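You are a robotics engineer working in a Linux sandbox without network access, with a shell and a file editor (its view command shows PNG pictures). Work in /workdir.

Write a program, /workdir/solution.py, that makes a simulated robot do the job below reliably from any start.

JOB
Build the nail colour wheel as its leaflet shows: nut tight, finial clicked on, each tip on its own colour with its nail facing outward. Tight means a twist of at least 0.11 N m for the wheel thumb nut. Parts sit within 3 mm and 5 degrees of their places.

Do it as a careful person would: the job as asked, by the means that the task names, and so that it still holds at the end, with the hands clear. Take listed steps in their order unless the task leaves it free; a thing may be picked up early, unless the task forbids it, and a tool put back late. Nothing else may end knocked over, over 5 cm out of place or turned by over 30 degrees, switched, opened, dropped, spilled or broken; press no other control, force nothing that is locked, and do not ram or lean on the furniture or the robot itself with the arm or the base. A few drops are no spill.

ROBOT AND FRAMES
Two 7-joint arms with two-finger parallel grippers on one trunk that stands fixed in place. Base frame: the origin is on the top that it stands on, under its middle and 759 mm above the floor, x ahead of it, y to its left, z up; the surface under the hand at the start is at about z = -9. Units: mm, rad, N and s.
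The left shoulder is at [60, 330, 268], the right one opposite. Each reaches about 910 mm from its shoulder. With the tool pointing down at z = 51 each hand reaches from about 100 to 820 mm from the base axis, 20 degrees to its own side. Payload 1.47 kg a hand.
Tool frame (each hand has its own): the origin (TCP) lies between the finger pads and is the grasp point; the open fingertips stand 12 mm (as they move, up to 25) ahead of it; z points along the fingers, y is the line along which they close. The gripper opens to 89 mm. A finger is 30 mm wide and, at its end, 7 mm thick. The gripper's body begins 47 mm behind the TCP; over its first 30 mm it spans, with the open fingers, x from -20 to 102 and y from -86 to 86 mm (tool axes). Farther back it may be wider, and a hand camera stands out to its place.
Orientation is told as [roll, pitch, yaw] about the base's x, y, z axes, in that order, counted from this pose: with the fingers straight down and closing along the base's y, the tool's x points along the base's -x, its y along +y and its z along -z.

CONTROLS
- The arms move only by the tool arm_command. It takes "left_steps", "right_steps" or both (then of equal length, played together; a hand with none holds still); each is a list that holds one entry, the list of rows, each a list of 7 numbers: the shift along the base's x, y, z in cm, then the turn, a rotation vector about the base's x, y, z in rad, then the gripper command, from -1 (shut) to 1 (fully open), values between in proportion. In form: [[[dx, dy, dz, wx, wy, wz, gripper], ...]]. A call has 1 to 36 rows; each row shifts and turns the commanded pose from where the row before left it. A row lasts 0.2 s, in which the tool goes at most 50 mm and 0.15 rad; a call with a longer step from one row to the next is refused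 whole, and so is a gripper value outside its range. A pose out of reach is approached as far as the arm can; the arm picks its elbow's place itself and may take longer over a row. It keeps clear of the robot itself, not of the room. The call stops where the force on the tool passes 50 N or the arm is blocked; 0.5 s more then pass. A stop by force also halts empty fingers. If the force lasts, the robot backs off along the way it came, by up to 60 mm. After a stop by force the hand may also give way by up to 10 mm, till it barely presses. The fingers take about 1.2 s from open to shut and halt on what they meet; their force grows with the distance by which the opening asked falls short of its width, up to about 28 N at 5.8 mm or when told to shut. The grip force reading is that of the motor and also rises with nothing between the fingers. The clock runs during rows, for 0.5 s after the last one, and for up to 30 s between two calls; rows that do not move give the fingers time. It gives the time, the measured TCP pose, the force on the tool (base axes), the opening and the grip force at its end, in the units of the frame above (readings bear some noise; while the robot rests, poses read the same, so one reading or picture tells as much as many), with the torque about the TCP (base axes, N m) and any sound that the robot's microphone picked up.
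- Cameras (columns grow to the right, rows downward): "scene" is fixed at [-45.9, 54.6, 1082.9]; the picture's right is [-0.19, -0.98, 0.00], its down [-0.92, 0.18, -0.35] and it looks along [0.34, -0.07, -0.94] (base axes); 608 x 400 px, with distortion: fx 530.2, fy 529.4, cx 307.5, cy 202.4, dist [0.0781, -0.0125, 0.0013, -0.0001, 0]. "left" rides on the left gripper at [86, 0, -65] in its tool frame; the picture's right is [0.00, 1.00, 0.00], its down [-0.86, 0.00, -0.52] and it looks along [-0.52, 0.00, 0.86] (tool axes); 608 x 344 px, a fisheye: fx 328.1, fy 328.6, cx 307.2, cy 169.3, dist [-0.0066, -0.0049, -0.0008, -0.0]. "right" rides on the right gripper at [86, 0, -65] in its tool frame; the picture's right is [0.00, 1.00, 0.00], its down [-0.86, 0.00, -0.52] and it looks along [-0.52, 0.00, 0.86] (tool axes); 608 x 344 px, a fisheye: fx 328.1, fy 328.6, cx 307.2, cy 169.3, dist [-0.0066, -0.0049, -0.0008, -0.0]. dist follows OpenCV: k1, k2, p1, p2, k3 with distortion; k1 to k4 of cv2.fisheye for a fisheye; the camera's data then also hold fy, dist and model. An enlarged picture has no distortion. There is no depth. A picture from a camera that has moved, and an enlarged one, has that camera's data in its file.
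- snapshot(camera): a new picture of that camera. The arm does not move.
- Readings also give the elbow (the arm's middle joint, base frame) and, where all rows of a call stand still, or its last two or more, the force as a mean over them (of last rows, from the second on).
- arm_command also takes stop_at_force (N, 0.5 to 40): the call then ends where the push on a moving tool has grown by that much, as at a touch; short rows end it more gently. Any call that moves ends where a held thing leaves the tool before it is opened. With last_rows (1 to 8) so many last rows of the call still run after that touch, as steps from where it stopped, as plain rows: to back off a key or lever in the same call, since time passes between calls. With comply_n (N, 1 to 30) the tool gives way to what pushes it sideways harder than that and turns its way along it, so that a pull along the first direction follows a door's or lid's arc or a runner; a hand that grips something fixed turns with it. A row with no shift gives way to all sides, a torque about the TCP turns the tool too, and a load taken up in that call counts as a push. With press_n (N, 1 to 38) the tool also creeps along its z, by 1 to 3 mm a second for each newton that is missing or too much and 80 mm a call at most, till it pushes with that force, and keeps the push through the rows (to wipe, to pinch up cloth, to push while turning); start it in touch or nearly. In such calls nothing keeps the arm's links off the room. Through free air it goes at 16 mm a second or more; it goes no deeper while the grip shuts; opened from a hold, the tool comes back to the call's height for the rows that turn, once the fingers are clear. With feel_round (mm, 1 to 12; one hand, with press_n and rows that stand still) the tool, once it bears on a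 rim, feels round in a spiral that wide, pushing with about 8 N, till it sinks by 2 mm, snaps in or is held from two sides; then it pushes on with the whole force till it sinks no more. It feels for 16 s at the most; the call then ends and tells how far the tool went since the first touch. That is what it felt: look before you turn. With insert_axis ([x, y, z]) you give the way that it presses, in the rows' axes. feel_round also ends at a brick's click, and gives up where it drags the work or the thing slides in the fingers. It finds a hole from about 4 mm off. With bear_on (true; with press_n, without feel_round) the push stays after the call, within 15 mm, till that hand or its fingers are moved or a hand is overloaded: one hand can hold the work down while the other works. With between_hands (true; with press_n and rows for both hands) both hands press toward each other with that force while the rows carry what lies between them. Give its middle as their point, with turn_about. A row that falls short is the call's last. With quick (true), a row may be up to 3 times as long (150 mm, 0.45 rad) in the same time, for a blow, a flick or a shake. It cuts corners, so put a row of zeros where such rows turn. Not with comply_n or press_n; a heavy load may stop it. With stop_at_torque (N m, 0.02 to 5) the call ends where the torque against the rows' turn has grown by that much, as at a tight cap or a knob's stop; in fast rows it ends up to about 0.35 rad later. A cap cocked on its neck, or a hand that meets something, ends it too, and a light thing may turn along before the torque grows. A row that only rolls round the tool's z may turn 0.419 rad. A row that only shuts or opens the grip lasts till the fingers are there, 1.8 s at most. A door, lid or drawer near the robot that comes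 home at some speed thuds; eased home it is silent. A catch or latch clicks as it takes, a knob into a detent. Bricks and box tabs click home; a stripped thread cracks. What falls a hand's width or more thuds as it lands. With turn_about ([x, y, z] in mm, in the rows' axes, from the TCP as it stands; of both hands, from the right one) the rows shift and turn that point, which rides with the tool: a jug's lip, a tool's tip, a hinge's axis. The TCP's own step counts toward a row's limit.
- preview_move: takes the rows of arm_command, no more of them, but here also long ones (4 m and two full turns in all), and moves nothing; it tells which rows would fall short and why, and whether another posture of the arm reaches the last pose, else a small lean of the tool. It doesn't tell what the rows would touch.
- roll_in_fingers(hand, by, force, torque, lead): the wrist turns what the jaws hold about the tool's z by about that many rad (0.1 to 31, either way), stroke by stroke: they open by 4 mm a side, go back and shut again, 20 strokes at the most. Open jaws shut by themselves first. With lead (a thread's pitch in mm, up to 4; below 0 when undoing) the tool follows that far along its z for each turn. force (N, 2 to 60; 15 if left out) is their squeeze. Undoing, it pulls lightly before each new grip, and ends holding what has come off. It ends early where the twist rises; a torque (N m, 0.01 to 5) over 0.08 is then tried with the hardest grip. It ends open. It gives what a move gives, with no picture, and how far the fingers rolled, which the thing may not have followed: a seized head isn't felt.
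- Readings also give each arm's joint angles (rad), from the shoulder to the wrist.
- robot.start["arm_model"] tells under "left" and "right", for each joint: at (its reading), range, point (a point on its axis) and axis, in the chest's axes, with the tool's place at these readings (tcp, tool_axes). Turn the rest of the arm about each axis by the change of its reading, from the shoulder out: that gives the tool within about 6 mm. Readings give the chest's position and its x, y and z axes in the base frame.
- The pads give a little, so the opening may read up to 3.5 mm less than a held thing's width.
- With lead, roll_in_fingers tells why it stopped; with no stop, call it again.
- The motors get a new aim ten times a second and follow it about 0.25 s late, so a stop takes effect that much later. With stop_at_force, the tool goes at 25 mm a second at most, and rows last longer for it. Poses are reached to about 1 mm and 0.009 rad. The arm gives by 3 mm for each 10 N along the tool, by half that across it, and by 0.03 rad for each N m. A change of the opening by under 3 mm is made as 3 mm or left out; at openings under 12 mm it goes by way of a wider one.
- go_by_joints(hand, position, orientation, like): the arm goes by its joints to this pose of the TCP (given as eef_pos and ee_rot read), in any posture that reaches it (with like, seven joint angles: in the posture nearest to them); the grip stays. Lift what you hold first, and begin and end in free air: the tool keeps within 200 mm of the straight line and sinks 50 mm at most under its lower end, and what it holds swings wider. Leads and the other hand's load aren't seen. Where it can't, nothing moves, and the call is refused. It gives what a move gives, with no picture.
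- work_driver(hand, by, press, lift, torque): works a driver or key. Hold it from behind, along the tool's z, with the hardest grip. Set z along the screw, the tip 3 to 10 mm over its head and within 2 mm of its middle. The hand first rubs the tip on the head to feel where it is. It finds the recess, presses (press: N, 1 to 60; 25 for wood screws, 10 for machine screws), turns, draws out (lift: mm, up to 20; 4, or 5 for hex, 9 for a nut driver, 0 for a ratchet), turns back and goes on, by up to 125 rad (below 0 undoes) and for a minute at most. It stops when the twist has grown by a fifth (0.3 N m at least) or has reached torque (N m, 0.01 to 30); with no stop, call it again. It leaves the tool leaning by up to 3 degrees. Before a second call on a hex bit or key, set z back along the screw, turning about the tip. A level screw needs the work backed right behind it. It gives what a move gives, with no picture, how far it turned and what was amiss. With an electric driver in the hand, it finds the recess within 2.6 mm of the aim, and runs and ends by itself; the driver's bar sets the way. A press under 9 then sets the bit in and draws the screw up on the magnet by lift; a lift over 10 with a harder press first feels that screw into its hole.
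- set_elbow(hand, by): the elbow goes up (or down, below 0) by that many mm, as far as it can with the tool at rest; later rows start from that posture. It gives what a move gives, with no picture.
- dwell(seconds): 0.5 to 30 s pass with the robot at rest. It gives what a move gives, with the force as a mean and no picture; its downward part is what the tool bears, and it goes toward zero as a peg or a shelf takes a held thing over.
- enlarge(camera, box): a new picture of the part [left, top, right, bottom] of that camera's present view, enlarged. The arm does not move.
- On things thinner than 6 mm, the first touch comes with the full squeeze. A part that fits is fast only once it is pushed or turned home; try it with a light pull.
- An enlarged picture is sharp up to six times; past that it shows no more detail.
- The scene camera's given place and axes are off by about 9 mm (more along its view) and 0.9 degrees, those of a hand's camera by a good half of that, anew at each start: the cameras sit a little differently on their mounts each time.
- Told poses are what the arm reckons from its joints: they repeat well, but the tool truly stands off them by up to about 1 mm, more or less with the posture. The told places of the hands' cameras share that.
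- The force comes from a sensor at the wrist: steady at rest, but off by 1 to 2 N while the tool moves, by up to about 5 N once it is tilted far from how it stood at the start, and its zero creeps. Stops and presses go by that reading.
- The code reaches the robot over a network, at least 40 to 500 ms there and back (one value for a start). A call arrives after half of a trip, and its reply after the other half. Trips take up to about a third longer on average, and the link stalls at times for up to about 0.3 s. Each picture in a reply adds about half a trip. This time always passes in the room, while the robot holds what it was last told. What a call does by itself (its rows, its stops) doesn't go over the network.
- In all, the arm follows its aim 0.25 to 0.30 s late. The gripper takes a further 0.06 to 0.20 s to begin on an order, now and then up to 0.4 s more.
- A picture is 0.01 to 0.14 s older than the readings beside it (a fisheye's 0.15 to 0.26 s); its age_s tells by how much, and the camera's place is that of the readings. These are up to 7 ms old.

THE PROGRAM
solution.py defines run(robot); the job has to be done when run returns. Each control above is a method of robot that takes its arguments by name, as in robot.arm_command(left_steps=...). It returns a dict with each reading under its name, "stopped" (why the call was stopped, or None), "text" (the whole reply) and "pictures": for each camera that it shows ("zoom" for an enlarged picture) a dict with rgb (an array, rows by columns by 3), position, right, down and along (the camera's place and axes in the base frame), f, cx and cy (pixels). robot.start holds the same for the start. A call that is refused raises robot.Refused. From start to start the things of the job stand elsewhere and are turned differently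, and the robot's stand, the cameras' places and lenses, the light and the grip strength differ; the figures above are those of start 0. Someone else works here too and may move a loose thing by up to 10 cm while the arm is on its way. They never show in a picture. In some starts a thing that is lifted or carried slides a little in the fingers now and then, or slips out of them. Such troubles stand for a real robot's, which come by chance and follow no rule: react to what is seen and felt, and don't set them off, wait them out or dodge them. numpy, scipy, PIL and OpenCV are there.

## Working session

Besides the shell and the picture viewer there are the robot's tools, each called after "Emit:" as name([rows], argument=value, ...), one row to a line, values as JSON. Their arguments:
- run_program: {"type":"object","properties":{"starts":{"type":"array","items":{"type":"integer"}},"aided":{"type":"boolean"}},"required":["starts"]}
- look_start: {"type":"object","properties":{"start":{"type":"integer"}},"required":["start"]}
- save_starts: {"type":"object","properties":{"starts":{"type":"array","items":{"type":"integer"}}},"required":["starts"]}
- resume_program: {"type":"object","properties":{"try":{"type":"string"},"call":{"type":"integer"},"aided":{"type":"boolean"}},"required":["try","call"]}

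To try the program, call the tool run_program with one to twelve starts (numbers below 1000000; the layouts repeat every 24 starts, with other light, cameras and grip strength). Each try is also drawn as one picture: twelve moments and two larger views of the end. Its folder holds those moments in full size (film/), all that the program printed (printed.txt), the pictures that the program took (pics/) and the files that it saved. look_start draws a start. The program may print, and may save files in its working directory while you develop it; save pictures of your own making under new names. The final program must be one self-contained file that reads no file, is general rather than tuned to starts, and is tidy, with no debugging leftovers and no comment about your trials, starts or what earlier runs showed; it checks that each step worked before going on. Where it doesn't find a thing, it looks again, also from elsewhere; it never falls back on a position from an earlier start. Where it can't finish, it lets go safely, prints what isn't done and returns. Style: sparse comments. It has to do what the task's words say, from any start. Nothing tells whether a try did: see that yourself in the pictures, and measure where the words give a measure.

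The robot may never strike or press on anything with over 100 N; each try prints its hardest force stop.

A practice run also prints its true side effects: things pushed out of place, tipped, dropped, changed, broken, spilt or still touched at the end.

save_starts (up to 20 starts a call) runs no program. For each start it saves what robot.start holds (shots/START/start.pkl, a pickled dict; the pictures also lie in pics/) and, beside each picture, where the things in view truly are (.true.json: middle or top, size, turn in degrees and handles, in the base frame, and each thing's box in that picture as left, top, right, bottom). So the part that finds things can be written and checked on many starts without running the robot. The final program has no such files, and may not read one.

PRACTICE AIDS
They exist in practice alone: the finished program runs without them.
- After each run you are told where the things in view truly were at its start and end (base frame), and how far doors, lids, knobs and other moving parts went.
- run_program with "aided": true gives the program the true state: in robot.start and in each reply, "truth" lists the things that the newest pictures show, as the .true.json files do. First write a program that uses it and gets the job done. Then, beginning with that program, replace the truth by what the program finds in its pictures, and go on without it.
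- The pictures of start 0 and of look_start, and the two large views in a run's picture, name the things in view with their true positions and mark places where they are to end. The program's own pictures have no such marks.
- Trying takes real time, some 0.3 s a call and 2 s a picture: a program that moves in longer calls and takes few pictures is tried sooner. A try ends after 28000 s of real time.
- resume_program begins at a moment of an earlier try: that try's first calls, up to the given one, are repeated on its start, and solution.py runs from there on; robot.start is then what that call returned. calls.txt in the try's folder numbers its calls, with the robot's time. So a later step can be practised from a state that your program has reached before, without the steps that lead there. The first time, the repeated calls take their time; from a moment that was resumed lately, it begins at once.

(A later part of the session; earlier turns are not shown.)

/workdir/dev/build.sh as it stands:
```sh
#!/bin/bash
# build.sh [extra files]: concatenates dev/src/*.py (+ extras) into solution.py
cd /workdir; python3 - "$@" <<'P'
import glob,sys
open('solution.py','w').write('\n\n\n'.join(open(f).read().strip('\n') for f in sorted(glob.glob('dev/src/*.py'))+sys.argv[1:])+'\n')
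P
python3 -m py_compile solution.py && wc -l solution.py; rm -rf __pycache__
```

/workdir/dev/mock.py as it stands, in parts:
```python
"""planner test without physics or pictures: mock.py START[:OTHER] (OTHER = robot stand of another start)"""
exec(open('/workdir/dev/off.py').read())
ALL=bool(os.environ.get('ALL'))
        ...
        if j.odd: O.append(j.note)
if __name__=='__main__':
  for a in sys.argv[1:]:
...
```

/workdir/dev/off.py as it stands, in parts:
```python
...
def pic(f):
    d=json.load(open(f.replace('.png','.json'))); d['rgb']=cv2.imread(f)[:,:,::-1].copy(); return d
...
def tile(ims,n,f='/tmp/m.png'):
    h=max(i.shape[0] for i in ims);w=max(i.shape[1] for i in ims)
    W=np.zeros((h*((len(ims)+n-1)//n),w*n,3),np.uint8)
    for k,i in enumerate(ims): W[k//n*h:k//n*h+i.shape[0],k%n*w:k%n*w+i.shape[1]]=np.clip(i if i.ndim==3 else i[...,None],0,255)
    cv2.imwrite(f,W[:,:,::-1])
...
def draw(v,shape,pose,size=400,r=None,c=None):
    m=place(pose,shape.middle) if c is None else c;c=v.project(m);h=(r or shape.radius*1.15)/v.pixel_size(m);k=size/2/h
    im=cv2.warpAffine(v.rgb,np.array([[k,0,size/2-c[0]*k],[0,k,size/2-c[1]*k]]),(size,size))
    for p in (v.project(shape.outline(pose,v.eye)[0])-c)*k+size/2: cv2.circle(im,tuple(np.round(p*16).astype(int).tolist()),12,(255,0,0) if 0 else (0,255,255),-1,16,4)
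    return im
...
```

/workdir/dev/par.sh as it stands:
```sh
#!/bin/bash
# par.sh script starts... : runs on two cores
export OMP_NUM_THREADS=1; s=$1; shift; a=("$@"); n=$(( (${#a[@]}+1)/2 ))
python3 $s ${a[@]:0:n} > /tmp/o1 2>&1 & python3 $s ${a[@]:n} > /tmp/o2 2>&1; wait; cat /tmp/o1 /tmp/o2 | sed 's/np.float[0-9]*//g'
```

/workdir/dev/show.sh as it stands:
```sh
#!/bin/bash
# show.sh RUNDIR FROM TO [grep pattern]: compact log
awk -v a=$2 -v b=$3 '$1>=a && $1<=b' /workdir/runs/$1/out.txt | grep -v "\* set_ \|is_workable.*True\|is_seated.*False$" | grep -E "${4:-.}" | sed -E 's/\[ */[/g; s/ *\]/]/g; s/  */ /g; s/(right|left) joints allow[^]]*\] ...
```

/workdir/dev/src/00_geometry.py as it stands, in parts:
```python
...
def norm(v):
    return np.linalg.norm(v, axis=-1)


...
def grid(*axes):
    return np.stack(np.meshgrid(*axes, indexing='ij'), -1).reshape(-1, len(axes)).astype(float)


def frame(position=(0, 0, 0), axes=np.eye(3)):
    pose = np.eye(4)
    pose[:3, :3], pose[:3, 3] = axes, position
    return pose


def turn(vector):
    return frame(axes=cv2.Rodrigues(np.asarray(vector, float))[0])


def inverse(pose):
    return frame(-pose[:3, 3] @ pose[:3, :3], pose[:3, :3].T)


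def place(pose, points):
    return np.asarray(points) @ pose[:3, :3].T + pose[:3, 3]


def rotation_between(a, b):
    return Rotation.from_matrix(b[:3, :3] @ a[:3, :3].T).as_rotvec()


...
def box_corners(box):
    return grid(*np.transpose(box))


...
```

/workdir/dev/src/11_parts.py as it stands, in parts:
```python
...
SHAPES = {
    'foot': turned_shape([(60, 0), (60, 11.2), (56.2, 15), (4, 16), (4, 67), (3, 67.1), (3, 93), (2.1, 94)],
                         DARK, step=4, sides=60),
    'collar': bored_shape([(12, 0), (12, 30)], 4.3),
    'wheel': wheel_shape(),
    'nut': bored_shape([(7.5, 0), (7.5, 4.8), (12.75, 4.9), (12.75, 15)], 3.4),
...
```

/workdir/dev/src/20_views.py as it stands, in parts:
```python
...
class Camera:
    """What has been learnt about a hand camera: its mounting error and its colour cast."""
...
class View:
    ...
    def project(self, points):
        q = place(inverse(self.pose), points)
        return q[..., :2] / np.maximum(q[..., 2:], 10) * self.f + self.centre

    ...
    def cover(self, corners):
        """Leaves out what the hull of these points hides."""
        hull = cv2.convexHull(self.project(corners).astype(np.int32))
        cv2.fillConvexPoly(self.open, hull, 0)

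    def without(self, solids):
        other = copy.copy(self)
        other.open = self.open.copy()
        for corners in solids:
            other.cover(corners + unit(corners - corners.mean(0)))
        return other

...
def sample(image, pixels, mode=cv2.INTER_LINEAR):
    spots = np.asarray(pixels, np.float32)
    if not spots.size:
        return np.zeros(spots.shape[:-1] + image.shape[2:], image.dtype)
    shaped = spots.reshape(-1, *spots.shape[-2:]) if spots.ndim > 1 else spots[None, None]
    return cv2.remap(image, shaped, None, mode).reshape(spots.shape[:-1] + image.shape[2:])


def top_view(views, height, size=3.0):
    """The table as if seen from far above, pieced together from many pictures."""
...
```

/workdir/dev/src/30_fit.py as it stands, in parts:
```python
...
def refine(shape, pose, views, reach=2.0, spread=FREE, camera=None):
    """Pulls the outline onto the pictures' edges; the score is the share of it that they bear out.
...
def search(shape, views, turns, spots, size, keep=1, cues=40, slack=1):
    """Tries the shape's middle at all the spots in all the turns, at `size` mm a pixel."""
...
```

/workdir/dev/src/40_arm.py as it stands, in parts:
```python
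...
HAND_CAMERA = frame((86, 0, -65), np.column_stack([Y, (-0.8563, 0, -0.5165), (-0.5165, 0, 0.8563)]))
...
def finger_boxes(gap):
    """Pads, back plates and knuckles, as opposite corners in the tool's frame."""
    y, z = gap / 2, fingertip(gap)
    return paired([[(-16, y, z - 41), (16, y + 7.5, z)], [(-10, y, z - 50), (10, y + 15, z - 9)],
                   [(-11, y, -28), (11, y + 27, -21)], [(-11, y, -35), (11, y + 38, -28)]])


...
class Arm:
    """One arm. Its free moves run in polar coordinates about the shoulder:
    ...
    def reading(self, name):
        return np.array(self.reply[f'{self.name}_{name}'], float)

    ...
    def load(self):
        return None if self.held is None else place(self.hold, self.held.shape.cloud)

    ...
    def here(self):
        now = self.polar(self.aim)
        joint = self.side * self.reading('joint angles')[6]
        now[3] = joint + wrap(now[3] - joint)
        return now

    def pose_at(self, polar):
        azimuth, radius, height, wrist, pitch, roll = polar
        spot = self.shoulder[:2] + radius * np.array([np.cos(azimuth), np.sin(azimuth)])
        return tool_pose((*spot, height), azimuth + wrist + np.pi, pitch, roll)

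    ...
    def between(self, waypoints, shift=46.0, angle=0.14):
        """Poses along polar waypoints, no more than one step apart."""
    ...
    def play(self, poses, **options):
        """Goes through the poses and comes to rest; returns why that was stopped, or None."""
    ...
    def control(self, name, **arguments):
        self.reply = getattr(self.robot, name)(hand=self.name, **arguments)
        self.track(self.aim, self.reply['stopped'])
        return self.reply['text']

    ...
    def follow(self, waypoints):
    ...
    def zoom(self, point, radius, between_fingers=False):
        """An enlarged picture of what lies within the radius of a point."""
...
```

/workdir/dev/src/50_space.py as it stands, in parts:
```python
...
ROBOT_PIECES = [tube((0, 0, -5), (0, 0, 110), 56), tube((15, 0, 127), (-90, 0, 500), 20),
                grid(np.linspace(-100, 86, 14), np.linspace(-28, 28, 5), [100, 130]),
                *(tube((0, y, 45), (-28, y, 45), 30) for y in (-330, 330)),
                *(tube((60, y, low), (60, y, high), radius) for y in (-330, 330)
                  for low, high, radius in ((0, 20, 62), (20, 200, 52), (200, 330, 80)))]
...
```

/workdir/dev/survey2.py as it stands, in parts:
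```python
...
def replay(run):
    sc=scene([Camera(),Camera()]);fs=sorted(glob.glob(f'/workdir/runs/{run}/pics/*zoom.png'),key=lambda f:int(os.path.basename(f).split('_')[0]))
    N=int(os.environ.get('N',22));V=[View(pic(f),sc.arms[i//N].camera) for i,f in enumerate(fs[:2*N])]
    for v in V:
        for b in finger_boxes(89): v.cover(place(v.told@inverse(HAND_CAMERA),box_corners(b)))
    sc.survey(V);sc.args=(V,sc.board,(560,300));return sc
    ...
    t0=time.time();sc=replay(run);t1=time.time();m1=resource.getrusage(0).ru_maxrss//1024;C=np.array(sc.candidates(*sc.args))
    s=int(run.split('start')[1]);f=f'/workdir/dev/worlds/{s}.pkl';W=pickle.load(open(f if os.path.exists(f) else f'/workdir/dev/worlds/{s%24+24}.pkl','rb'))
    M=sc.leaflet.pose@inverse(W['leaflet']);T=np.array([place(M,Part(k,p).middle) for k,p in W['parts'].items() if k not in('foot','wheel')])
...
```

```bash
cd /workdir
mkdir -p dev/keep/v2 && cp dev/src/*.py dev/keep/v2/; W=260 dev/show.sh 024_start77 0 3000 '!!|blocked|choose_site'; echo;  W=260 dev/show.sh 024_start101 0 6000 '!!|blocked|choose_site|limit' | grep -v 'not to be seen'
```

```text
 172 346 !! Trouble the arm fell short of its pose in ['examine', '<genexpr>', '<genexpr>', 'look', 'travel', 'follow'] ([1.29, 562.46, 119.0, 0.85, 0.42, 0.0], array([0.5, 0.4, 0.7, 2.1, 0.2, 0.5, -1.1]))
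 250 474 choose_site r [276.6 195.3 2.7] table -5.34 clutter 166
 346 654 choose_site r [277 196 1.9] table -5.34 clutter 166
1463 2460 !! Refused row 1 steps farther than a row can; nothing moved in ['examine', '<genexpr>', '<genexpr>', 'look', 'use', 'travel', 'follow', 'play', 'call', 'call', '_answer'] ([1.57, 466.71, 118.5, 1.58, 0.21, -0.12], array([1.1, 0.2, 0.4, 2.1, 0.1, 1 ,
1496 2516 !! NoWay no clear way for the arm in ['is_workable', 'use', 'travel'] ([-2.2, 224.25, 195.09, 2.05, -0.0, -0.0], array([2 , -0.9, 0.1, 2.8, 0.1, 1.2, 1.9]))
1520 2564 !! Trouble the arm fell short of its pose in ['examine', '<genexpr>', '<genexpr>', 'look', 'use', 'travel', 'follow'] ([1.58, 446.63, 287.6, -1.37, 0.01, 0.0], array([0.6, -0.2, 0.9, 2 , 0.1, 1.3, 1.2]))
1911 3291 * [119.1 56.1 134.1] F [0.2 -0.5 0.3] the right forearm leant on something, up to 96 N | stops so far: 1 | the arm was blocked; the commanded pose is now the measured one
1911 3298 !! Trouble the arm was blocked; the commanded pose is now the measured one in ['pick', 'travel', 'follow'] ([1.42, 390.6, 134.1, 2.0, 0.91, -0.0], array([3.1, -1.1, -1.8, 2 , -0.2, 1.4, -1.9]))

 526 921 choose_site r [277.1 194.8 9] table 0.97 clutter 169
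 557 969 !! Trouble the arm fell short of its pose in ['shift_part', 'park', 'carry', 'travel', 'follow'] ([1.45, 497.3, 106.4, -1.44, -0.13, -0.0], array([1 , 0.3, 0.5, 2.1, 0 , 0.8, 1.4]))
 629 1012 choose_site r [277.1 194.8 9] table 0.97 clutter 169
 661 1078 choose_site r [277.3 195.1 8.3] table 0.97 clutter 169
1190 2032 !! NoWay no clear way for the arm in ['seek', 'look', 'use', 'travel'] ([2.1, 449.96, 114.11, -1.71, 0.54, 0.0], array([-0.1, -0.3, 2.3, 2.1, -0.3, 1 , 2.1]))
1721 2915 !! Trouble the arm fell short of its pose in ['examine', '<genexpr>', '<genexpr>', 'look', 'travel', 'follow'] ([-0.1, 301.05, 124.9, 1.46, 0.53, 0.07], array([0.1, -0.4, -0.5, 2.8, 0.5, 0.8, -2.1]))
1724 2919 !! Trouble the arm fell short of its pose in ['seek', 'look', 'travel', 'follow'] ([0.55, 241.46, 275.1, 0.83, 0.54, -0.06], array([0.1, -1.1, -0.1, 2.8, 0.5, 1.4, -1.4]))
2318 3816 !! NoWay no clear way for the arm in ['examine', '<genexpr>', '<genexpr>', 'look', 'use', 'travel'] ([-2.51, 439.1, 366.16, 0.54, 0.0, 0.0], array([2 , -0.1, 0.5, 1.8, 0.1, 1.5, 0.5]))
2331 3831 !! NoWay no clear way for the arm in ['unwind', 'travel'] ([-2.51, 439.15, 366.15, 0.54, 0.0, 0.0], array([2 , -0.1, 0.5, 1.8, 0.1, 1.5, 0.5]))
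2371 3900 * [369.5 -349.5 139.4] F [-3.3 -0.7 3.1] stops so far: 1, the hardest at 76 N | the force on the tool passed its limit at 76 N (the readings are from after the stop); the commanded pose is now the measu
2371 3904 !! Trouble the force on the tool passed its limit at 76 N (the readings are from after the stop); the commanded pose is now the measured one in ['examine', '<genexpr>', '<genexpr>', 'look', 'travel', 'follow'] ([-0.06, 310.11, 139.4, 1.49, 0.51, 0.1]
2813 4559 !! Trouble the arm fell short of its pose in ['examine', '<genexpr>', '<genexpr>', 'look', 'travel', 'follow'] ([1.31, 469.0, 190.8, 0.81, 0.0, 0.0], array([0.6, 0 , 0.7, 2.1, -0 , 1 , -0.8]))
3163 5119 !! Trouble the held thing left the tool; the commanded pose is now the measured one in ['shift_part', 'park', 'carry', 'travel', 'follow'] ([1.48, 431.12, 158.2, -1.52, -0.53, 0.0], array([1.2, 0.1, 0 , 2.2, 0.6, 1.1, 1]))
3263 5290 * [360.3 -388.6 132.1] F [-5.7 -1.9 0.7] stops so far: 2, the hardest at 76 N | the force on the tool passed its limit at 62 N (the readings are from after the stop); the commanded pose is now the measu
3263 5294 !! Trouble the force on the tool passed its limit at 62 N (the readings are from after the stop); the commanded pose is now the measured one in ['examine', '<genexpr>', '<genexpr>', 'look', 'travel', 'follow'] ([-0.19, 305.96, 132.1, 1.47, 0.53, 0.03
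4515 7182 * [362.3 -334 140.3] F [-5.8 0.2 6] stops so far: 3, the hardest at 76 N | the force on the tool passed its limit at 71 N (the readings are from after the stop); the commanded pose is now the measu
4515 7186 !! Trouble the force on the tool passed its limit at 71 N (the readings are from after the stop); the commanded pose is now the measured one in ['examine', '<genexpr>', '<genexpr>', 'look', 'travel', 'follow'] ([-0.01, 302.33, 140.3, 1.49, 0.51, 0.1]
4693 7465 !! Trouble the arm fell short of its pose in ['examine', '<genexpr>', '<genexpr>', 'look', 'travel', 'follow'] ([-0.02, 304.84, 140.3, 1.49, 0.52, 0.09], array([0.1, -0.5, -0.4, 2.8, 0.5, 0.8, -2.1]))
4696 7469 !! Trouble the arm fell short of its pose in ['seek', 'look', 'travel', 'follow'] ([0.57, 240.83, 268.3, 0.79, 0.56, -0.09], array([0.1, -1.1, -0.1, 2.8, 0.5, 1.4, -1.4]))
```

View /workdir/runs/024_start101/film.png

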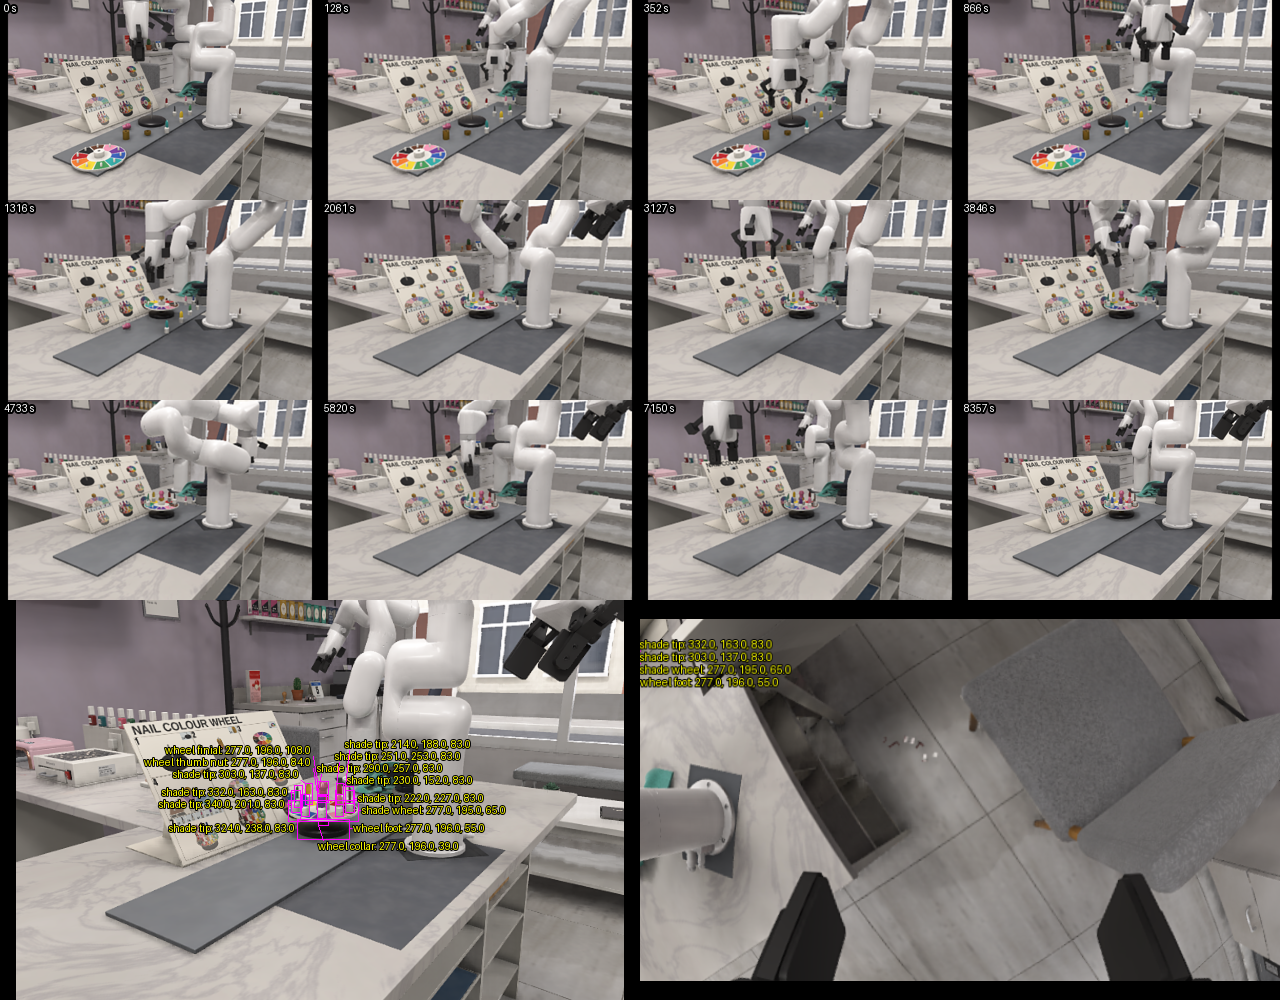

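```bash
cd /workdir && for r in runs/024*; do tail -n1 $r/out.txt; done; cat > dev/tops.py <<'E'
"""tops.py RUN...: top views in the board's frame -> /tmp/top_RUN.png"""
exec(open('/workdir/dev/off.py').read())
def views_of(run):
    C=[Camera(),Camera()];fs=sorted(glob.glob(f'/workdir/runs/{run}/pics/*zoom.png'),key=lambda f:int(os.path.basename(f).split('_')[0]))
    N=14 if run[:3] in('015','016') else 22;V=[View(pic(f),C[i//N]) for i,f in enumerate(fs[:2*N])]
    for v in V:
        for b in finger_boxes(89): v.cover(place(v.told@inverse(HAND_CAMERA),box_corners(b)))
    return V,C
def canon(W): return W['board'] if place(inverse(W['board']),W['leaflet'][:3,3])[1]>0 else W['board']@turn(Z*np.pi)
if __name__=='__main__':
  for run in sys.argv[1:]:
    V,C=views_of(run);s=int(run.split('start')[1]);W=pickle.load(open(f'/workdir/dev/worlds/{s}.pkl','rb'));B=canon(W)
    top=top_view([v.without(ROBOT_PIECES) for v in V],W['table']+4,4.)
    g=grid(np.arange(900,-700,-7),np.arange(-1100,1100,7),[0])[:,[1,0,2]].reshape(229,-1,3);im=sample(top.rgb,top.project(place(B,g)))
    def px(p): q=place(inverse(B),p);return (int((q[0]+1100)/7),int((900-q[1])/7))
    for y,c in((330,(255,0,0)),(-330,(0,0,255)),(0,(0,160,0))): cv2.circle(im,px(np.array([60*(y!=0),y,0])),8,c,1)
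    cv2.putText(im,str(s),(3,14),0,.5,(255,255,0));cv2.imwrite(f'/tmp/top_{s}.png',im[:,:,::-1])
E
dev/par.sh dev/tops.py 015_start{24,25,29,30,31,34} 016_start{36,38,40,44,47} 024_start101; python3 -c "
exec(open('/workdir/dev/off.py').read())
tile([cv2.imread(f'/tmp/top_{s}.png')[:,:,::-1] for s in (24,25,29,30,31,34,36,38,40,44,47,101)],4)"
```

```text
5216   8356 real 9689.09
1387   2176 real 3109.53
1152   1984 real 2667.98
2139   3579 real 4625.38
1490   2267 real 3058.2
1171   1852 real 2542.32
1334   2325 real 3137.5
1288   2492 real 3174.56
```

View /tmp/m.png

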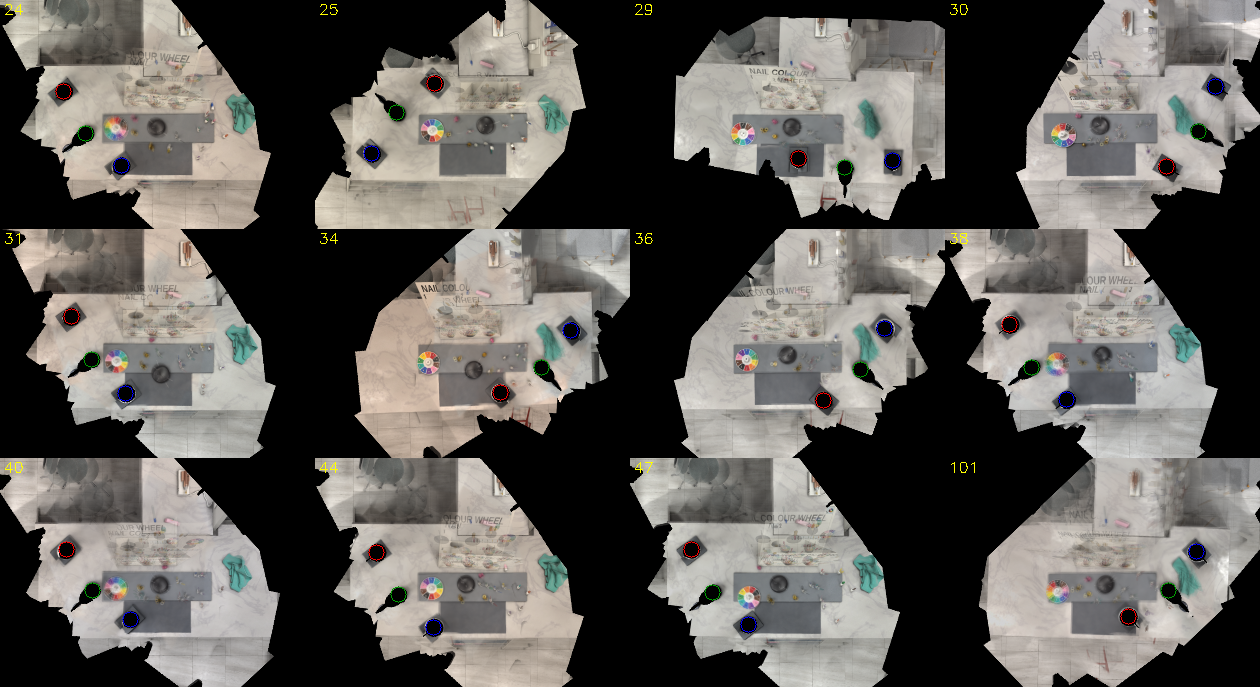

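```bash
cd /workdir
W=120 dev/show.sh 024_start77 0 250 'examine|hunt|seek'; echo; W=120 dev/show.sh 024_start101 0 420 'examine|hunt|seek'
```

```text
 75 100 hunt 
 86 150 examine l [80 45 28] -> blue[79.9 45 27.6]t0 0.62 err[-0.1 1 -0.4] yaw-0.5 T0
 95 162 examine l [123 49 27] -> pink[123 49.5 28.2]t0 0.62 err[-0 0.5 0.2] yaw0.4 T0
 105 179 examine l [231 72 28] -> red[231.1 72.1 27.7]t0 0.68 err[0.1 0.1 -0.3] yaw0.2 T0
 117 201 examine l [-71 72 19] -> orange[-69.6 72.6 19.1]t0 0.54 err[0.4 0.6 -0.9] yaw0.2 T0
 126 217 examine l [7 212 19] -> purple[7.1 212.3 19.9]t0 0.51 err[0.1 0.3 -0.1] yaw-0.1 T0
 137 236 examine l [146 216 26] -> green[146.8 214.8 28.1]t0 0.62 err[-0.2 -0.2 0.1] yaw-0.0 T0
 147 249 examine l [221 220 28] -> black[221 221 28.3]t0 0.67 err[-0 -0 0.3] yaw-0.5 T0
 158 264 examine l [-67 277 19] -> brown[-66.4 277.4 20.1]t0 0.55 err[0.6 0.4 0.1] yaw0.4 T0
 172 346 !! Trouble the arm fell short of its pose in ['examine', '<genexpr>', '<genexpr>', 'look', 'travel', 'follow'] 
 172 346 examine l [210 305 27] -> raised 
 173 348 hunt 
 204 409 examine l [210 305 27] -> yellow[210.3 305.7 28.1]t0 0.64 err[0.3 0.7 0.1] yaw0.0 T0
 213 423 examine l [441 348 14] -> finial[440.3 348.2 15.2]t78 0.6 err[-0.7 0.2 0.2] T79
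 223 439 examine l [292 407 27] -> teal[291.6 407.2 27.7]t0 0.64 err[-0.4 0.2 -0.3] yaw0.1 T0
 232 450 examine l [365 418 10] -> nut[366.7 418.6 10.3]t0 0.67 err[0.7 -0.4 -0.7] T0
 241 462 examine l [446 440 17] -> collar[445.6 439.9 18]t0 0.29 err[-0.4 -0.1 -0] T0
 241 462 hunt 
 241 462 hunt 
 241 462 seek 
 250 474 examine l [334 289 49] foot 3 -> foot[333.3 288.9 49]t0 0.6 err[-0.7 -0.1 -1] T0

 74 90 hunt 
 85 136 examine l [80 45 35] -> blue[79.2 44.8 33]t0 0.67 err[-0.8 0.8 1] yaw-0.6 T0
 95 150 examine l [123 49 34] -> pink[122.5 49.1 33.6]t0 0.66 err[-0.5 0.1 1.6] yaw0.2 T0
 105 164 examine l [230 71 37] -> red[231.7 72.2 33.1]t0 0.67 err[0.7 0.2 1.1] yaw0.8 T0
 115 181 examine l [-70 72 27] -> 0.37 
 124 199 examine l [7 212 26] -> purple[7.9 212.6 25.5]t0 0.58 err[0.9 0.6 1.5] yaw-0.3 T0
 137 223 examine l [147 215 34] -> green[146.6 216.1 33]t0 0.64 err[-0.4 1.1 1] yaw-0.4 T0
 148 237 examine l [221 220 35] -> black[219.9 220.9 33.2]t0 0.71 err[-1.1 -0.1 1.2] yaw-0.1 T0
 159 251 examine l [-66 277 26] -> brown[-67.1 278.3 25.5]t0 0.57 err[-0.1 1.3 1.5] yaw-0.2 T0
 175 322 examine l [210 305 35] -> yellow[210.5 305.6 32.8]t0 0.64 err[0.5 0.6 0.8] yaw-0.2 T0
 188 348 examine l [441 348 21] -> finial[440.3 347.8 20.6]t79 0.67 err[-0.7 -0.2 1.6] T79
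 198 362 examine l [292 407 35] -> teal[291.7 406.7 33.6]t0 0.65 err[-0.3 -0.3 1.6] yaw-0.1 T0
 208 373 examine l [365 418 17] -> nut[366.4 419.4 16.3]t0 0.71 err[0.4 0.4 1.3] T0
 217 384 examine l [445 440 23] -> collar[446 440.5 23.8]t0 0.29 err[-0 0.5 0.8] T0
 226 400 examine l [590 334 5] -> 0.13 
 226 400 hunt 
 226 400 hunt 
 226 400 seek 
 238 446 hunt 
 254 465 examine l [233 49 14] -> 0.16 
 269 492 examine r [117 -216 14] -> 0.16 
 279 507 examine r [143 -28 9] -> 0.13 
 288 520 examine r [-57 -52 13] -> 0.15 
 302 547 hunt 
 312 563 examine l [263 82 15] -> 0.13 
 321 580 examine l [436 -63 12] -> 0.14 
 333 607 examine r [407 -89 16] -> 0.13 
 346 629 hunt 
 356 648 examine l [354 154 46] -> 0.18 
 365 658 examine l [310 110 42] -> 0.18 
 374 671 hunt 
 383 684 examine l [458 285 26] -> 0.11 
 393 695 examine l [404 543 5] -> 0.13 
 402 708 hunt 
 412 726 hunt 
```

```bash
cd /workdir && cat > dev/fits.py <<'E'
"""fits.py RUN CALL...: draws the saved fits -> /tmp/m.png"""
exec(open('/workdir/dev/off.py').read())
def unpack(p):
    v=View.__new__(View);v.rgb=cv2.imdecode(p[0],1)[:,:,::-1].copy();v.open=cv2.imdecode(p[1],0);v.told,v.f,v.centre=p[2:5];v.camera=Camera();v.camera.error,v.camera.gain=p[5:7];return v
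def fits(run):
    with open(f'/workdir/runs/{run}/fits.pkl','rb') as f:
        while 1:
            try: yield pickle.load(f)
            except EOFError: return
if __name__=='__main__':
    ims=[];S=int(os.environ.get('S',300))
    for n,tag,kind,score,pose,start,P,T in fits(sys.argv[1]):
        if str(n) in sys.argv[2:]:
            V=[unpack(p) for p in P];print(n,tag,kind,round(score,2),[round(float(refine(SHAPES[kind],pose,[v],.5,(1e-3,)*3+(1e-4,)*3).score),2) for v in V]);ims+=[draw(v,SHAPES[kind],pose,S,SHAPES[kind].radius*1.6) for v in V]
    tile(ims,int(os.environ.get('C',3)))
E
python3 dev/fits.py 024_start101 115; W=120 dev/show.sh 024_start101 0 6000 'examine . \[-[67][0-9] [67][0-9] '
```

```text
115 examine tip 0.37 [0.52, 0.46, 0.05]
```

View /tmp/m.png

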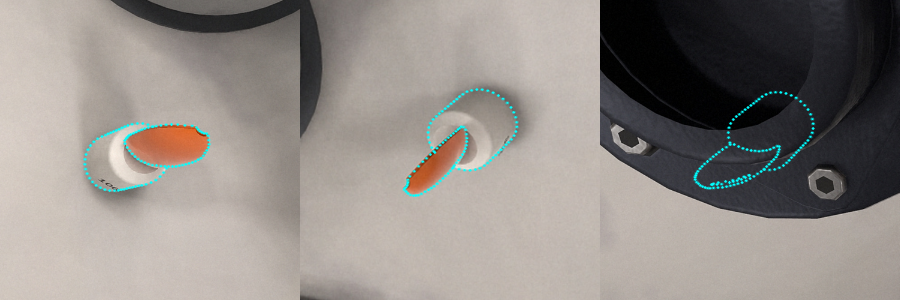

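```bash
cd /workdir && for r in 78 95 101; do for n in $(grep '!! Trouble.*held thing' runs/024_start$r/out.txt | awk '{print $1}'); do echo "-- $r"; W=170 dev/show.sh 024_start$r $((n-6)) $((n+45)) 'pick|\*|examine|hold' | grep -v '!!' | head -5; done; done
```

```text
-- 78
 661 1096 pick l green[375.9 178.8 31.8]t0 0.58 [0.4 0.4 -0] polar [-0.45, 350.09, 39.85, -2.47, 0.0, 0.0] bite 10.0 gap 18.0 q [-1.4 -0 1.9 2.7 0.1 0.5 -2.5]
 664 1098 * [481.2 214.3 185.9] F [-0.5 0.3 -0.4] heard: thud | the held thing left the tool; the commanded pose is now the measured one
 686 1133 examine l [449 161 16] -> green[449.3 161.6 15.5]t92 0.66 err[-0.7 -0.4 0.5] T92
 696 1145 examine l [449 162 16] tip 3 -> green[449.1 161.6 15.6]t92 0.65 err[-0.9 -0.4 0.6] T92
 705 1164 pick l green[449.1 161.6 15.6]t92 0.55 [-0.1 0.2 -0] polar [-0.41, 417.85, 36.28, 1.72, 1.02, 0.52] bite 3.63 gap 18.0 q [-1.5 -0.6 2.4 2.4 -1.2 0.8 3]
-- 78
 705 1164 pick l green[449.1 161.6 15.6]t92 0.55 [-0.1 0.2 -0] polar [-0.41, 417.85, 36.28, 1.72, 1.02, 0.52] bite 3.63 gap 18.0 q [-1.5 -0.6 2.4 2.4 -1.2 0.8 3]
 706 1164 * [426.6 155.2 61] F [0.2 0.4 -0.3] the held thing left the tool; the commanded pose is now the measured one
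 728 1195 examine l [440 148 17] -> green[439.4 148.7 16.3]t90 0.68 err[-0.6 -0.3 1.3] T90
 738 1207 examine l [439 149 16] tip 3 -> green[439.3 148.8 16.3]t90 0.66 err[-0.7 -0.2 1.3] T90
 743 1215 pick l green[439.3 148.8 16.3]t90 0.07 [2.7 -3.5 0] polar [-0.52, 403.72, 86.0, 1.6, 1.03, 0.26] bite 5.38 gap 27.9 q [-1.6 -0.3 2.6 2.4 -1 1.1 2.7]
-- 78
 812 1309 pick l green[482.1 186.7 15.8]t90 0.56 [-0.2 0.1 -0] polar [-0.33, 442.31, 34.49, 1.5, 1.03, 0.26] bite 4.99 gap 18.0 q [0.2 0.6 0.6 2.3 -1.5 1.4 2.9]
 815 1310 * [449.2 186.5 62.1] F [0.2 0.4 0] the held thing left the tool; the commanded pose is now the measured one
 837 1343 examine l [442 158 17] -> green[441.5 157.7 16.3]t91 0.68 err[-0.5 -0.3 1.3] T91
 846 1353 examine l [441 158 16] tip 3 -> green[441.3 157.6 16.2]t91 0.69 err[-0.7 -0.4 1.2] T91
 854 1370 pick l green[441.3 157.6 16.2]t91 0.57 [-0.2 0.3 -0] polar [-0.43, 416.79, 33.53, 1.02, 0.94, 0.0] bite 6.44 gap 17.6 q [0.4 0.3 0.4 2.5 -1.5 1 2.7]
-- 95
 624 1312 pick r green[742.5 -496.7 22.8]t0 0.55 [0.1 -0.3 -0] polar [-0.24, 700.04, 30.53, 2.42, -0.17, -0.0] bite 9.95 gap 17.9 q [-0.6 1 0.6 1.2 -0.8 1 -2]
 627 1314 * [556.3 -268.1 105.3] F [-0.8 0.4 -0.1] the held thing left the tool; the commanded pose is now the measured one
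 648 1350 examine r [602 -263 1] -> green[601.3 -262.6 1]t107 0.73 err[-0.7 -0.6 0] T107
 657 1365 examine r [601 -263 1] tip 3 -> green[601.3 -262.5 0.5]t107 0.71 err[-0.7 -0.5 -0.5] T107
 665 1382 pick r green[601.3 -262.5 0.5]t107 0.67 [0.1 0.3 0] polar [0.1, 544.86, 24.03, -1.61, 0.04, 0.0] bite 7.8 gap 17.9 q [0 0.5 0.1 1.9 -0.1 0.7 1.7]
-- 95
 964 1934 pick r brown[779.2 -573 15.2]t0 0.58 [0.1 -0.4 -0] polar [-0.32, 753.64, 22.06, 2.64, -0.35, 0.0] bite 9.82 gap 17.9 q [-0.4 1.1 0.2 1.1 -0.6 0.7 -2.3]
 967 1936 * [544.6 -390.6 140.4] F [-0.8 0 -0.2] heard: thud | the held thing left the tool; the commanded pose is now the measured one
 988 1975 examine r [618 -384 7] -> brown[617.7 -383.7 7.3]t90 0.68 err[-0.3 -0.7 -0.7] T90
 997 1988 examine r [618 -384 7] tip 3 -> brown[617.6 -383.7 7.5]t90 0.65 err[-0.4 -0.7 -0.5] T90
1004 2003 * stop_=4 [618.3 -383.8 28] F [-0.5 0.6 0.4] TOUCH
-- 101
3160 5115 pick r blue[80 44.4 33.1]t0 0.58 [0.1 0.7 -0] polar [1.51, 382.73, 38.67, -0.49, -0.52, -0.0] bite 9.85 gap 18.0 q [1.4 0.4 0 2.1 0.2 1.1 0.3]
3163 5116 * [98.5 99.4 158.2] F [-1.4 0.1 -0.3] heard: thud | stops so far: 1, the hardest at 76 N | the held thing left the tool; the commanded pose is now the measured 
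3187 5166 examine l [151 136 17] -> blue[151.2 136.6 16.9]t92 0.71 err[0.2 0.6 0.9] T92
```

```bash
cd /workdir && for r in 72 73 77 78 80 82 95 101; do echo "-- $r picks $(grep -c ' pick ' runs/024_start$r/out.txt) mounts $(grep -c ' mount ' runs/024_start$r/out.txt) feel $(grep -c 'feel' runs/024_start$r/out.txt) elbow $(grep -c 'set_ ' runs/024_start$r/out.txt)"; W=130 dev/show.sh 024_start$r 0 9000 'check_hold|is_seated.*False' | python3 -c "
import sys,re
for l in sys.stdin:
    m=re.search(r' d \[(.*?)\] \[(.*?)\]',l)
    if not m or max(abs(float(x)) for x in m[1].split())>1.2 or max(abs(float(x)) for x in m[2].split())>2.5: print(l.rstrip())
"; done
```

```text
-- 72 picks 24 mounts 17 feel 5 elbow 49
 573 998 is_seated teal[219 116.3 77.7]t0 False [-0.4 0.2 -0.4] [-0.1 0.1 12.1]
 573 998 is_seated teal[219 116.3 77.7]t0 False [-0.4 0.2 -0.4] [-0.1 0.1 12.1]
 595 1026 check_hold r 0.59 0.59 d [-1.1 0.1 1.3] [0.1 0.7 0.6] gap 17.9 err[-1.6 0.4 -0.1] yaw1.8 T0
 979 1606 check_hold r 0.5 0.5 d [-1.4 0.1 1.4] [0 1.4 0.3] gap 17.7 err[-0.5 -0.2 0] yaw-0.6 T0
1035 1683 is_seated pink[277.6 31.3 77.9]t0 False [0.6 -1.8 1.1] [0.1 -0 1.3]
1035 1683 is_seated pink[277.6 31.3 77.9]t0 False [0.6 -1.8 1.1] [0.1 -0 1.3]
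1073 1745 is_seated pink[274 31.6 77.9]t0 False [0.6 -3.9 1.1] [0.1 -0 4]
1073 1745 is_seated pink[274 31.6 77.9]t0 False [0.6 -3.9 1.1] [0.1 -0 4]
-- 73 picks 20 mounts 15 feel 3 elbow 20
 299 470 check_hold l 0.62 0.62 d [-0.6 0.1 0.2] [-0.4 0 -3.5] gap 31.2 err[1.2 0.3 -0.3] T0
 490 934 check_hold l 0.61 0.61 d [-1.3 0.2 0.3] [-0 0.5 -0] gap 25.2 err[0.2 -1.1 -0.9] T0
 661 1215 check_hold l 0.46 0.46 d [-1.3 0 2.1] [-0.1 1.5 1.1] gap 17.6 err[1.1 -2.1 -1.6] yaw-1.2 T0
 677 1239 is_seated yellow[458.3 369.1 79.3]t0 False [-0.7 -0.2 -0.4] [0.1 -0.2 -3.5]
 677 1239 is_seated yellow[458.3 369.1 79.3]t0 False [-0.7 -0.2 -0.4] [0.1 -0.2 -3.5]
 698 1272 check_hold l 0.5 0.5 d [-1.4 -0.2 0.9] [0 0.6 0.1] gap 17.6 err[0.3 0.7 -0.8] yaw0.1 T1
 737 1333 check_hold l 0.49 0.5 d [-1.5 0.1 1] [0.1 2.3 -0.4] gap 18.0 err[-0.5 -0.1 -1.1] yaw-0.3 T0
 774 1394 check_hold l 0.59 0.59 d [-1.5 0.1 1.2] [0 0.4 -0.3] gap 18.0 err[0.4 -0.6 -0.2] yaw-0.9 T0
-- 77 picks 27 mounts 14 feel 1 elbow 110
 707 1367 check_hold l 0.62 0.62 d [-1.5 0.1 0.8] [-0 0.8 -0.1] gap 25.5 err[0.2 -0.6 -1.8] T0
1423 2421 check_hold r 0.44 0.44 d [-0.4 -0.3 0.2] [0 3.4 1.3] gap 17.7 err[-0.9 0.5 -0.4] yaw0.2 T1
1989 3403 check_hold r 0.49 0.49 d [-1.3 -0.2 1] [-0 1.3 0.4] gap 18.0 err[-1.3 -0.2 -1.3] yaw0.0 T0
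-- 78 picks 27 mounts 16 feel 2 elbow 68
1121 1771 check_hold l 0.54 0.54 d [-1.5 0.3 1] [0 2.3 -1.7] gap 18.0 err[-1.8 -0.4 -0.8] yaw-2.3 T0
1137 1792 is_seated brown[543.4 276.8 83]t0 False [-0.1 0 -0.2] [-0 0 4.5]
1137 1792 is_seated brown[543.4 276.8 83]t0 False [-0.1 0 -0.2] [-0 0 4.5]
-- 80 picks 20 mounts 14 feel 2 elbow 51
 626 1058 check_hold r 0.47 0.47 d [-1 0.1 1.9] [-0 1.9 0.7] gap 17.6 err[-1.9 0.3 -1.5] yaw-0.9 T0
 703 1175 check_hold r 0.5 0.5 d [-1.7 0.1 1.1] [0 2.6 1] gap 18.0 err[-0.3 -2.3 -0.9] yaw-0.3 T0
-- 82 picks 23 mounts 15 feel 1 elbow 68
 873 1606 is_seated red[325.6 396.1 82.3]t0 False [0.8 1.3 0.6] [0.1 -0 5.4]
 873 1606 is_seated red[325.6 396.1 82.3]t0 False [0.8 1.3 0.6] [0.1 -0 5.4]
 894 1634 check_hold l 0.49 0.5 d [-1.6 0.1 1.9] [-0.2 2.3 1.5] gap 17.6 err[0.3 -2.2 -1.4] yaw-1.1 T1
 934 1699 check_hold l 0.47 0.48 d [-2.1 0.2 1.7] [-0 3.2 0.7] gap 17.9 err[-2 -2.6 -1.7] yaw-0.8 T0
1023 1854 check_hold l 0.48 0.49 d [-1.8 0.2 1.4] [-0 1.7 0.7] gap 17.6 err[-2.2 -1.3 -1.9] yaw-0.7 T0
-- 95 picks 23 mounts 17 feel 3 elbow 51
 570 1211 is_seated teal[376.3 -170.9 74.3]t0 False [-1.1 -0 -0] [-0.1 -0.1 4.8]
 570 1211 is_seated teal[376.3 -170.9 74.3]t0 False [-1.1 -0 -0] [-0.1 -0.1 4.8]
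 815 1660 check_hold r 0.5 0.5 d [-0.6 -0 1.4] [0 1 -1.4] gap 17.9 err[-0.3 0.9 -2.1] yaw1.0 T0
-- 101 picks 27 mounts 15 feel 2 elbow 386
1079 1855 check_hold r 0.54 0.54 d [-0.3 -0.3 2.7] [0 1.1 -0.7] gap 17.6 err[0.2 0.8 -0.2] yaw-1.4 T0
1116 1916 check_hold r 0.51 0.51 d [-1.2 -0.2 0.6] [-0.1 2.6 -0.3] gap 18.0 err[1.5 0.2 0.4] yaw2.4 T0
1132 1939 is_seated yellow[306.3 138.7 84.1]t0 False [-0.3 0.8 -0.2] [0 0 -2.8]
1132 1939 is_seated yellow[306.3 138.7 84.1]t0 False [-0.3 0.8 -0.2] [0 0 -2.8]
2708 4428 check_hold r 0.53 0.53 d [-0.3 -0.1 1.3] [-0 1.4 -0.1] gap 17.6 err[-0.3 -0.5 -0.1] yaw-3.5 T0
2726 4450 is_seated red[232.2 150.6 84.2]t0 False [-0.1 -0.4 -0.1] [-0 0 4.2]
2726 4450 is_seated red[232.2 150.6 84.2]t0 False [-0.1 -0.4 -0.1] [-0 0 4.2]
```

```bash
cd /workdir && cat > dev/fk.py <<'E'
exec(open('/workdir/dev/off.py').read())
from scipy.optimize import least_squares
AM=pickle.load(open('/workdir/shots/0/start.pkl','rb'))['arm_model']
def fk(h,q):
    m=AM[h];T=frame((0,0,268));P=[]
    for a,p,ax,v in zip(m['at'],m['point'],m['axis'],q):
        P.append(place(T,p));T=T@frame(p)@turn(np.array(ax)*(v-a))@frame(-np.array(p))
    return T@frame(m['tcp'],np.array(m['tool_axes']).T),np.array(P)
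def canon_q(h,q):
    T=fk(h,q)[0];full=lambda x:np.insert(x,2,0)
    f=lambda x:np.r_[(fk(h,full(x))[0]-T)[:3,3],300*rotation_between(fk(h,full(x))[0],T)]
    return full(least_squares(f,[q[0]+q[2],q[1]*np.cos(q[2]),*q[3:]]).x)
if __name__=='__main__':
    import re
    R=[]
    for f in glob.glob('/workdir/runs/02[24]*/out.txt'):
        for l in open(f):
            m=re.search(r'(pick|mount) ([lr]) .* q \[(.*)\]',l)
            if m:
                h='left' if m[2]=='l' else 'right';q=np.array(m[3].split(),float);c=canon_q(h,q)
                R.append((abs(q[2]),max(norm((fk(h,q+(c-q)*s)[0]-fk(h,q)[0])[:3,3]) for s in(.25,.5,.75)),norm(fk(h,q)[1][3]-fk(h,c)[1][3]),norm(fk(h,q)[1][5]-fk(h,c)[1][5])))
    R=np.array(R)
    for a,b in zip([0,.3,.6,.9,1.2,1.6,2.2],[.3,.6,.9,1.2,1.6,2.2,4]):
        s=R[(R[:,0]>=a)&(R[:,0]<b)];print(a,len(s),'dev/elbow/wrist median',np.median(s[:,1:],0).round(),'max',s[:,1:].max(0).round())
    T,P=fk('right',[3.054,-1.1,-1.8,2,-.2,1.4,-1.9]);print(T[:3,3],P[3],P[5])
E
python3 dev/fk.py; W=200 dev/show.sh 024_start77 1800 1912 'pick|mount|go_|examine'
```

```text
0 172 dev/elbow/wrist median [0. 6. 2.] max [ 3. 32.  9.]
0.3 154 dev/elbow/wrist median [ 2. 33.  9.] max [15. 74. 23.]
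0.6 65 dev/elbow/wrist median [ 5. 49. 14.] max [20. 88. 29.]
0.9 7 dev/elbow/wrist median [ 4. 23.  3.] max [ 9. 46. 13.]
1.2 2 dev/elbow/wrist median [ 9. 27.  8.] max [18. 54. 15.]
1.6 5 dev/elbow/wrist median [82. 69. 18.] max [215. 249.  54.]
2.2 11 dev/elbow/wrist median [174.  65.  17.] max [331. 112.  33.]
[126.64  53.07 130.7 ] [ 329.96 -302.4   390.34] [330.56  33.56 288.05]
1814 3156 examine r [108 148 28] tip 3 -> purple[108 147.7 27.6]t0 0.62 err[0 -0.3 -0.4] yaw-0.3 T0
1859 3202 examine l [108 148 28] tip 3 -> purple[108.2 148.3 27.9]t0 0.62 err[0.2 0.3 -0.1] yaw-0.2 T0
1868 3220 pick l purple[108.2 148.3 27.9]t0 0.54 [-0.4 0.4 0] polar [-1.31, 194.66, 34.68, 0.0, -0.35, -0.0] bite 9.82 gap 17.7 q [0.8 -0.3 0.6 2.9 0.2 0.8 -0.1]
1878 3238 mount l q [0.1 -0.4 -0 2.7 0.2 1.1 0.4]
1889 3255 examine l [267 259 77] tip 3 -> purple[267.7 259 78.9]t0 0.65 err[-0.3 0 -0.1] yaw0.8 T0
1903 3285 examine r [80 45 28] tip 3 -> blue[79.8 44.6 27.5]t0 0.61 err[-0.2 -0.4 -0.5] yaw-0.3 T0
1911 3298 !! Trouble the arm was blocked; the commanded pose is now the measured one in ['pick', 'travel', 'follow'] ([1.42, 390.6, 134.1, 2.0, 0.91, -0.0], array([3.1, -1.1, -1.8, 2 , -0.2, 1.4, -1.9
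1911 3298 pick r blue[79.8 44.6 27.5]t0 polar [1.42, 390.6, 134.1, 2.0, 0.91, -0.0] bite 7.71 gap 28.4 q [3.1 -1.1 -1.8 2 -0.2 1.4 -1.9]
```

```bash
cd /workdir && cat > /tmp/t1.py <<'E'
np.set_printoptions(precision=2,suppress=True,linewidth=200)
def run(robot):
    a=Arm(robot,'right');h=a.here();u=h.copy();u[2]=380;a.follow([h,u])
    def st(tag): print(tag,round(a.reply['time'],1),a.reading('joint angles'),(a.pose-p)[:3,3],a.reply['stopped'] or '')
    for w in ([-1.4,430,370,1.57,.54,0],[-.2,430,370,0,0,0],[.5,330,330,-1,0,0],[-1.3,480,150,1,0,0],[-.9,250,200,2,.5,0]):
        b=a.here();m=np.array(w,float);m[2]=max(m[2],330);b2=b.copy();b2[2]=max(b[2],330)
        a.play(a.between([b,b2,m,np.array(w,float)]));p=a.pose_at(w);st('rows');q=a.reading('joint angles')
        t=a.control('go_by_joints',position=a.reading('eef_pos').tolist(),orientation=a.reading('ee_rot').tolist(),like=[q[0]+q[2],q[1],0,*q[3:]]);st('  jts')
    print([l for l in t.split('\n') if not l.startswith(('left','right_','chest'))])
E
dev/build.sh /tmp/t1.py
```

```text
2015 solution.py
```

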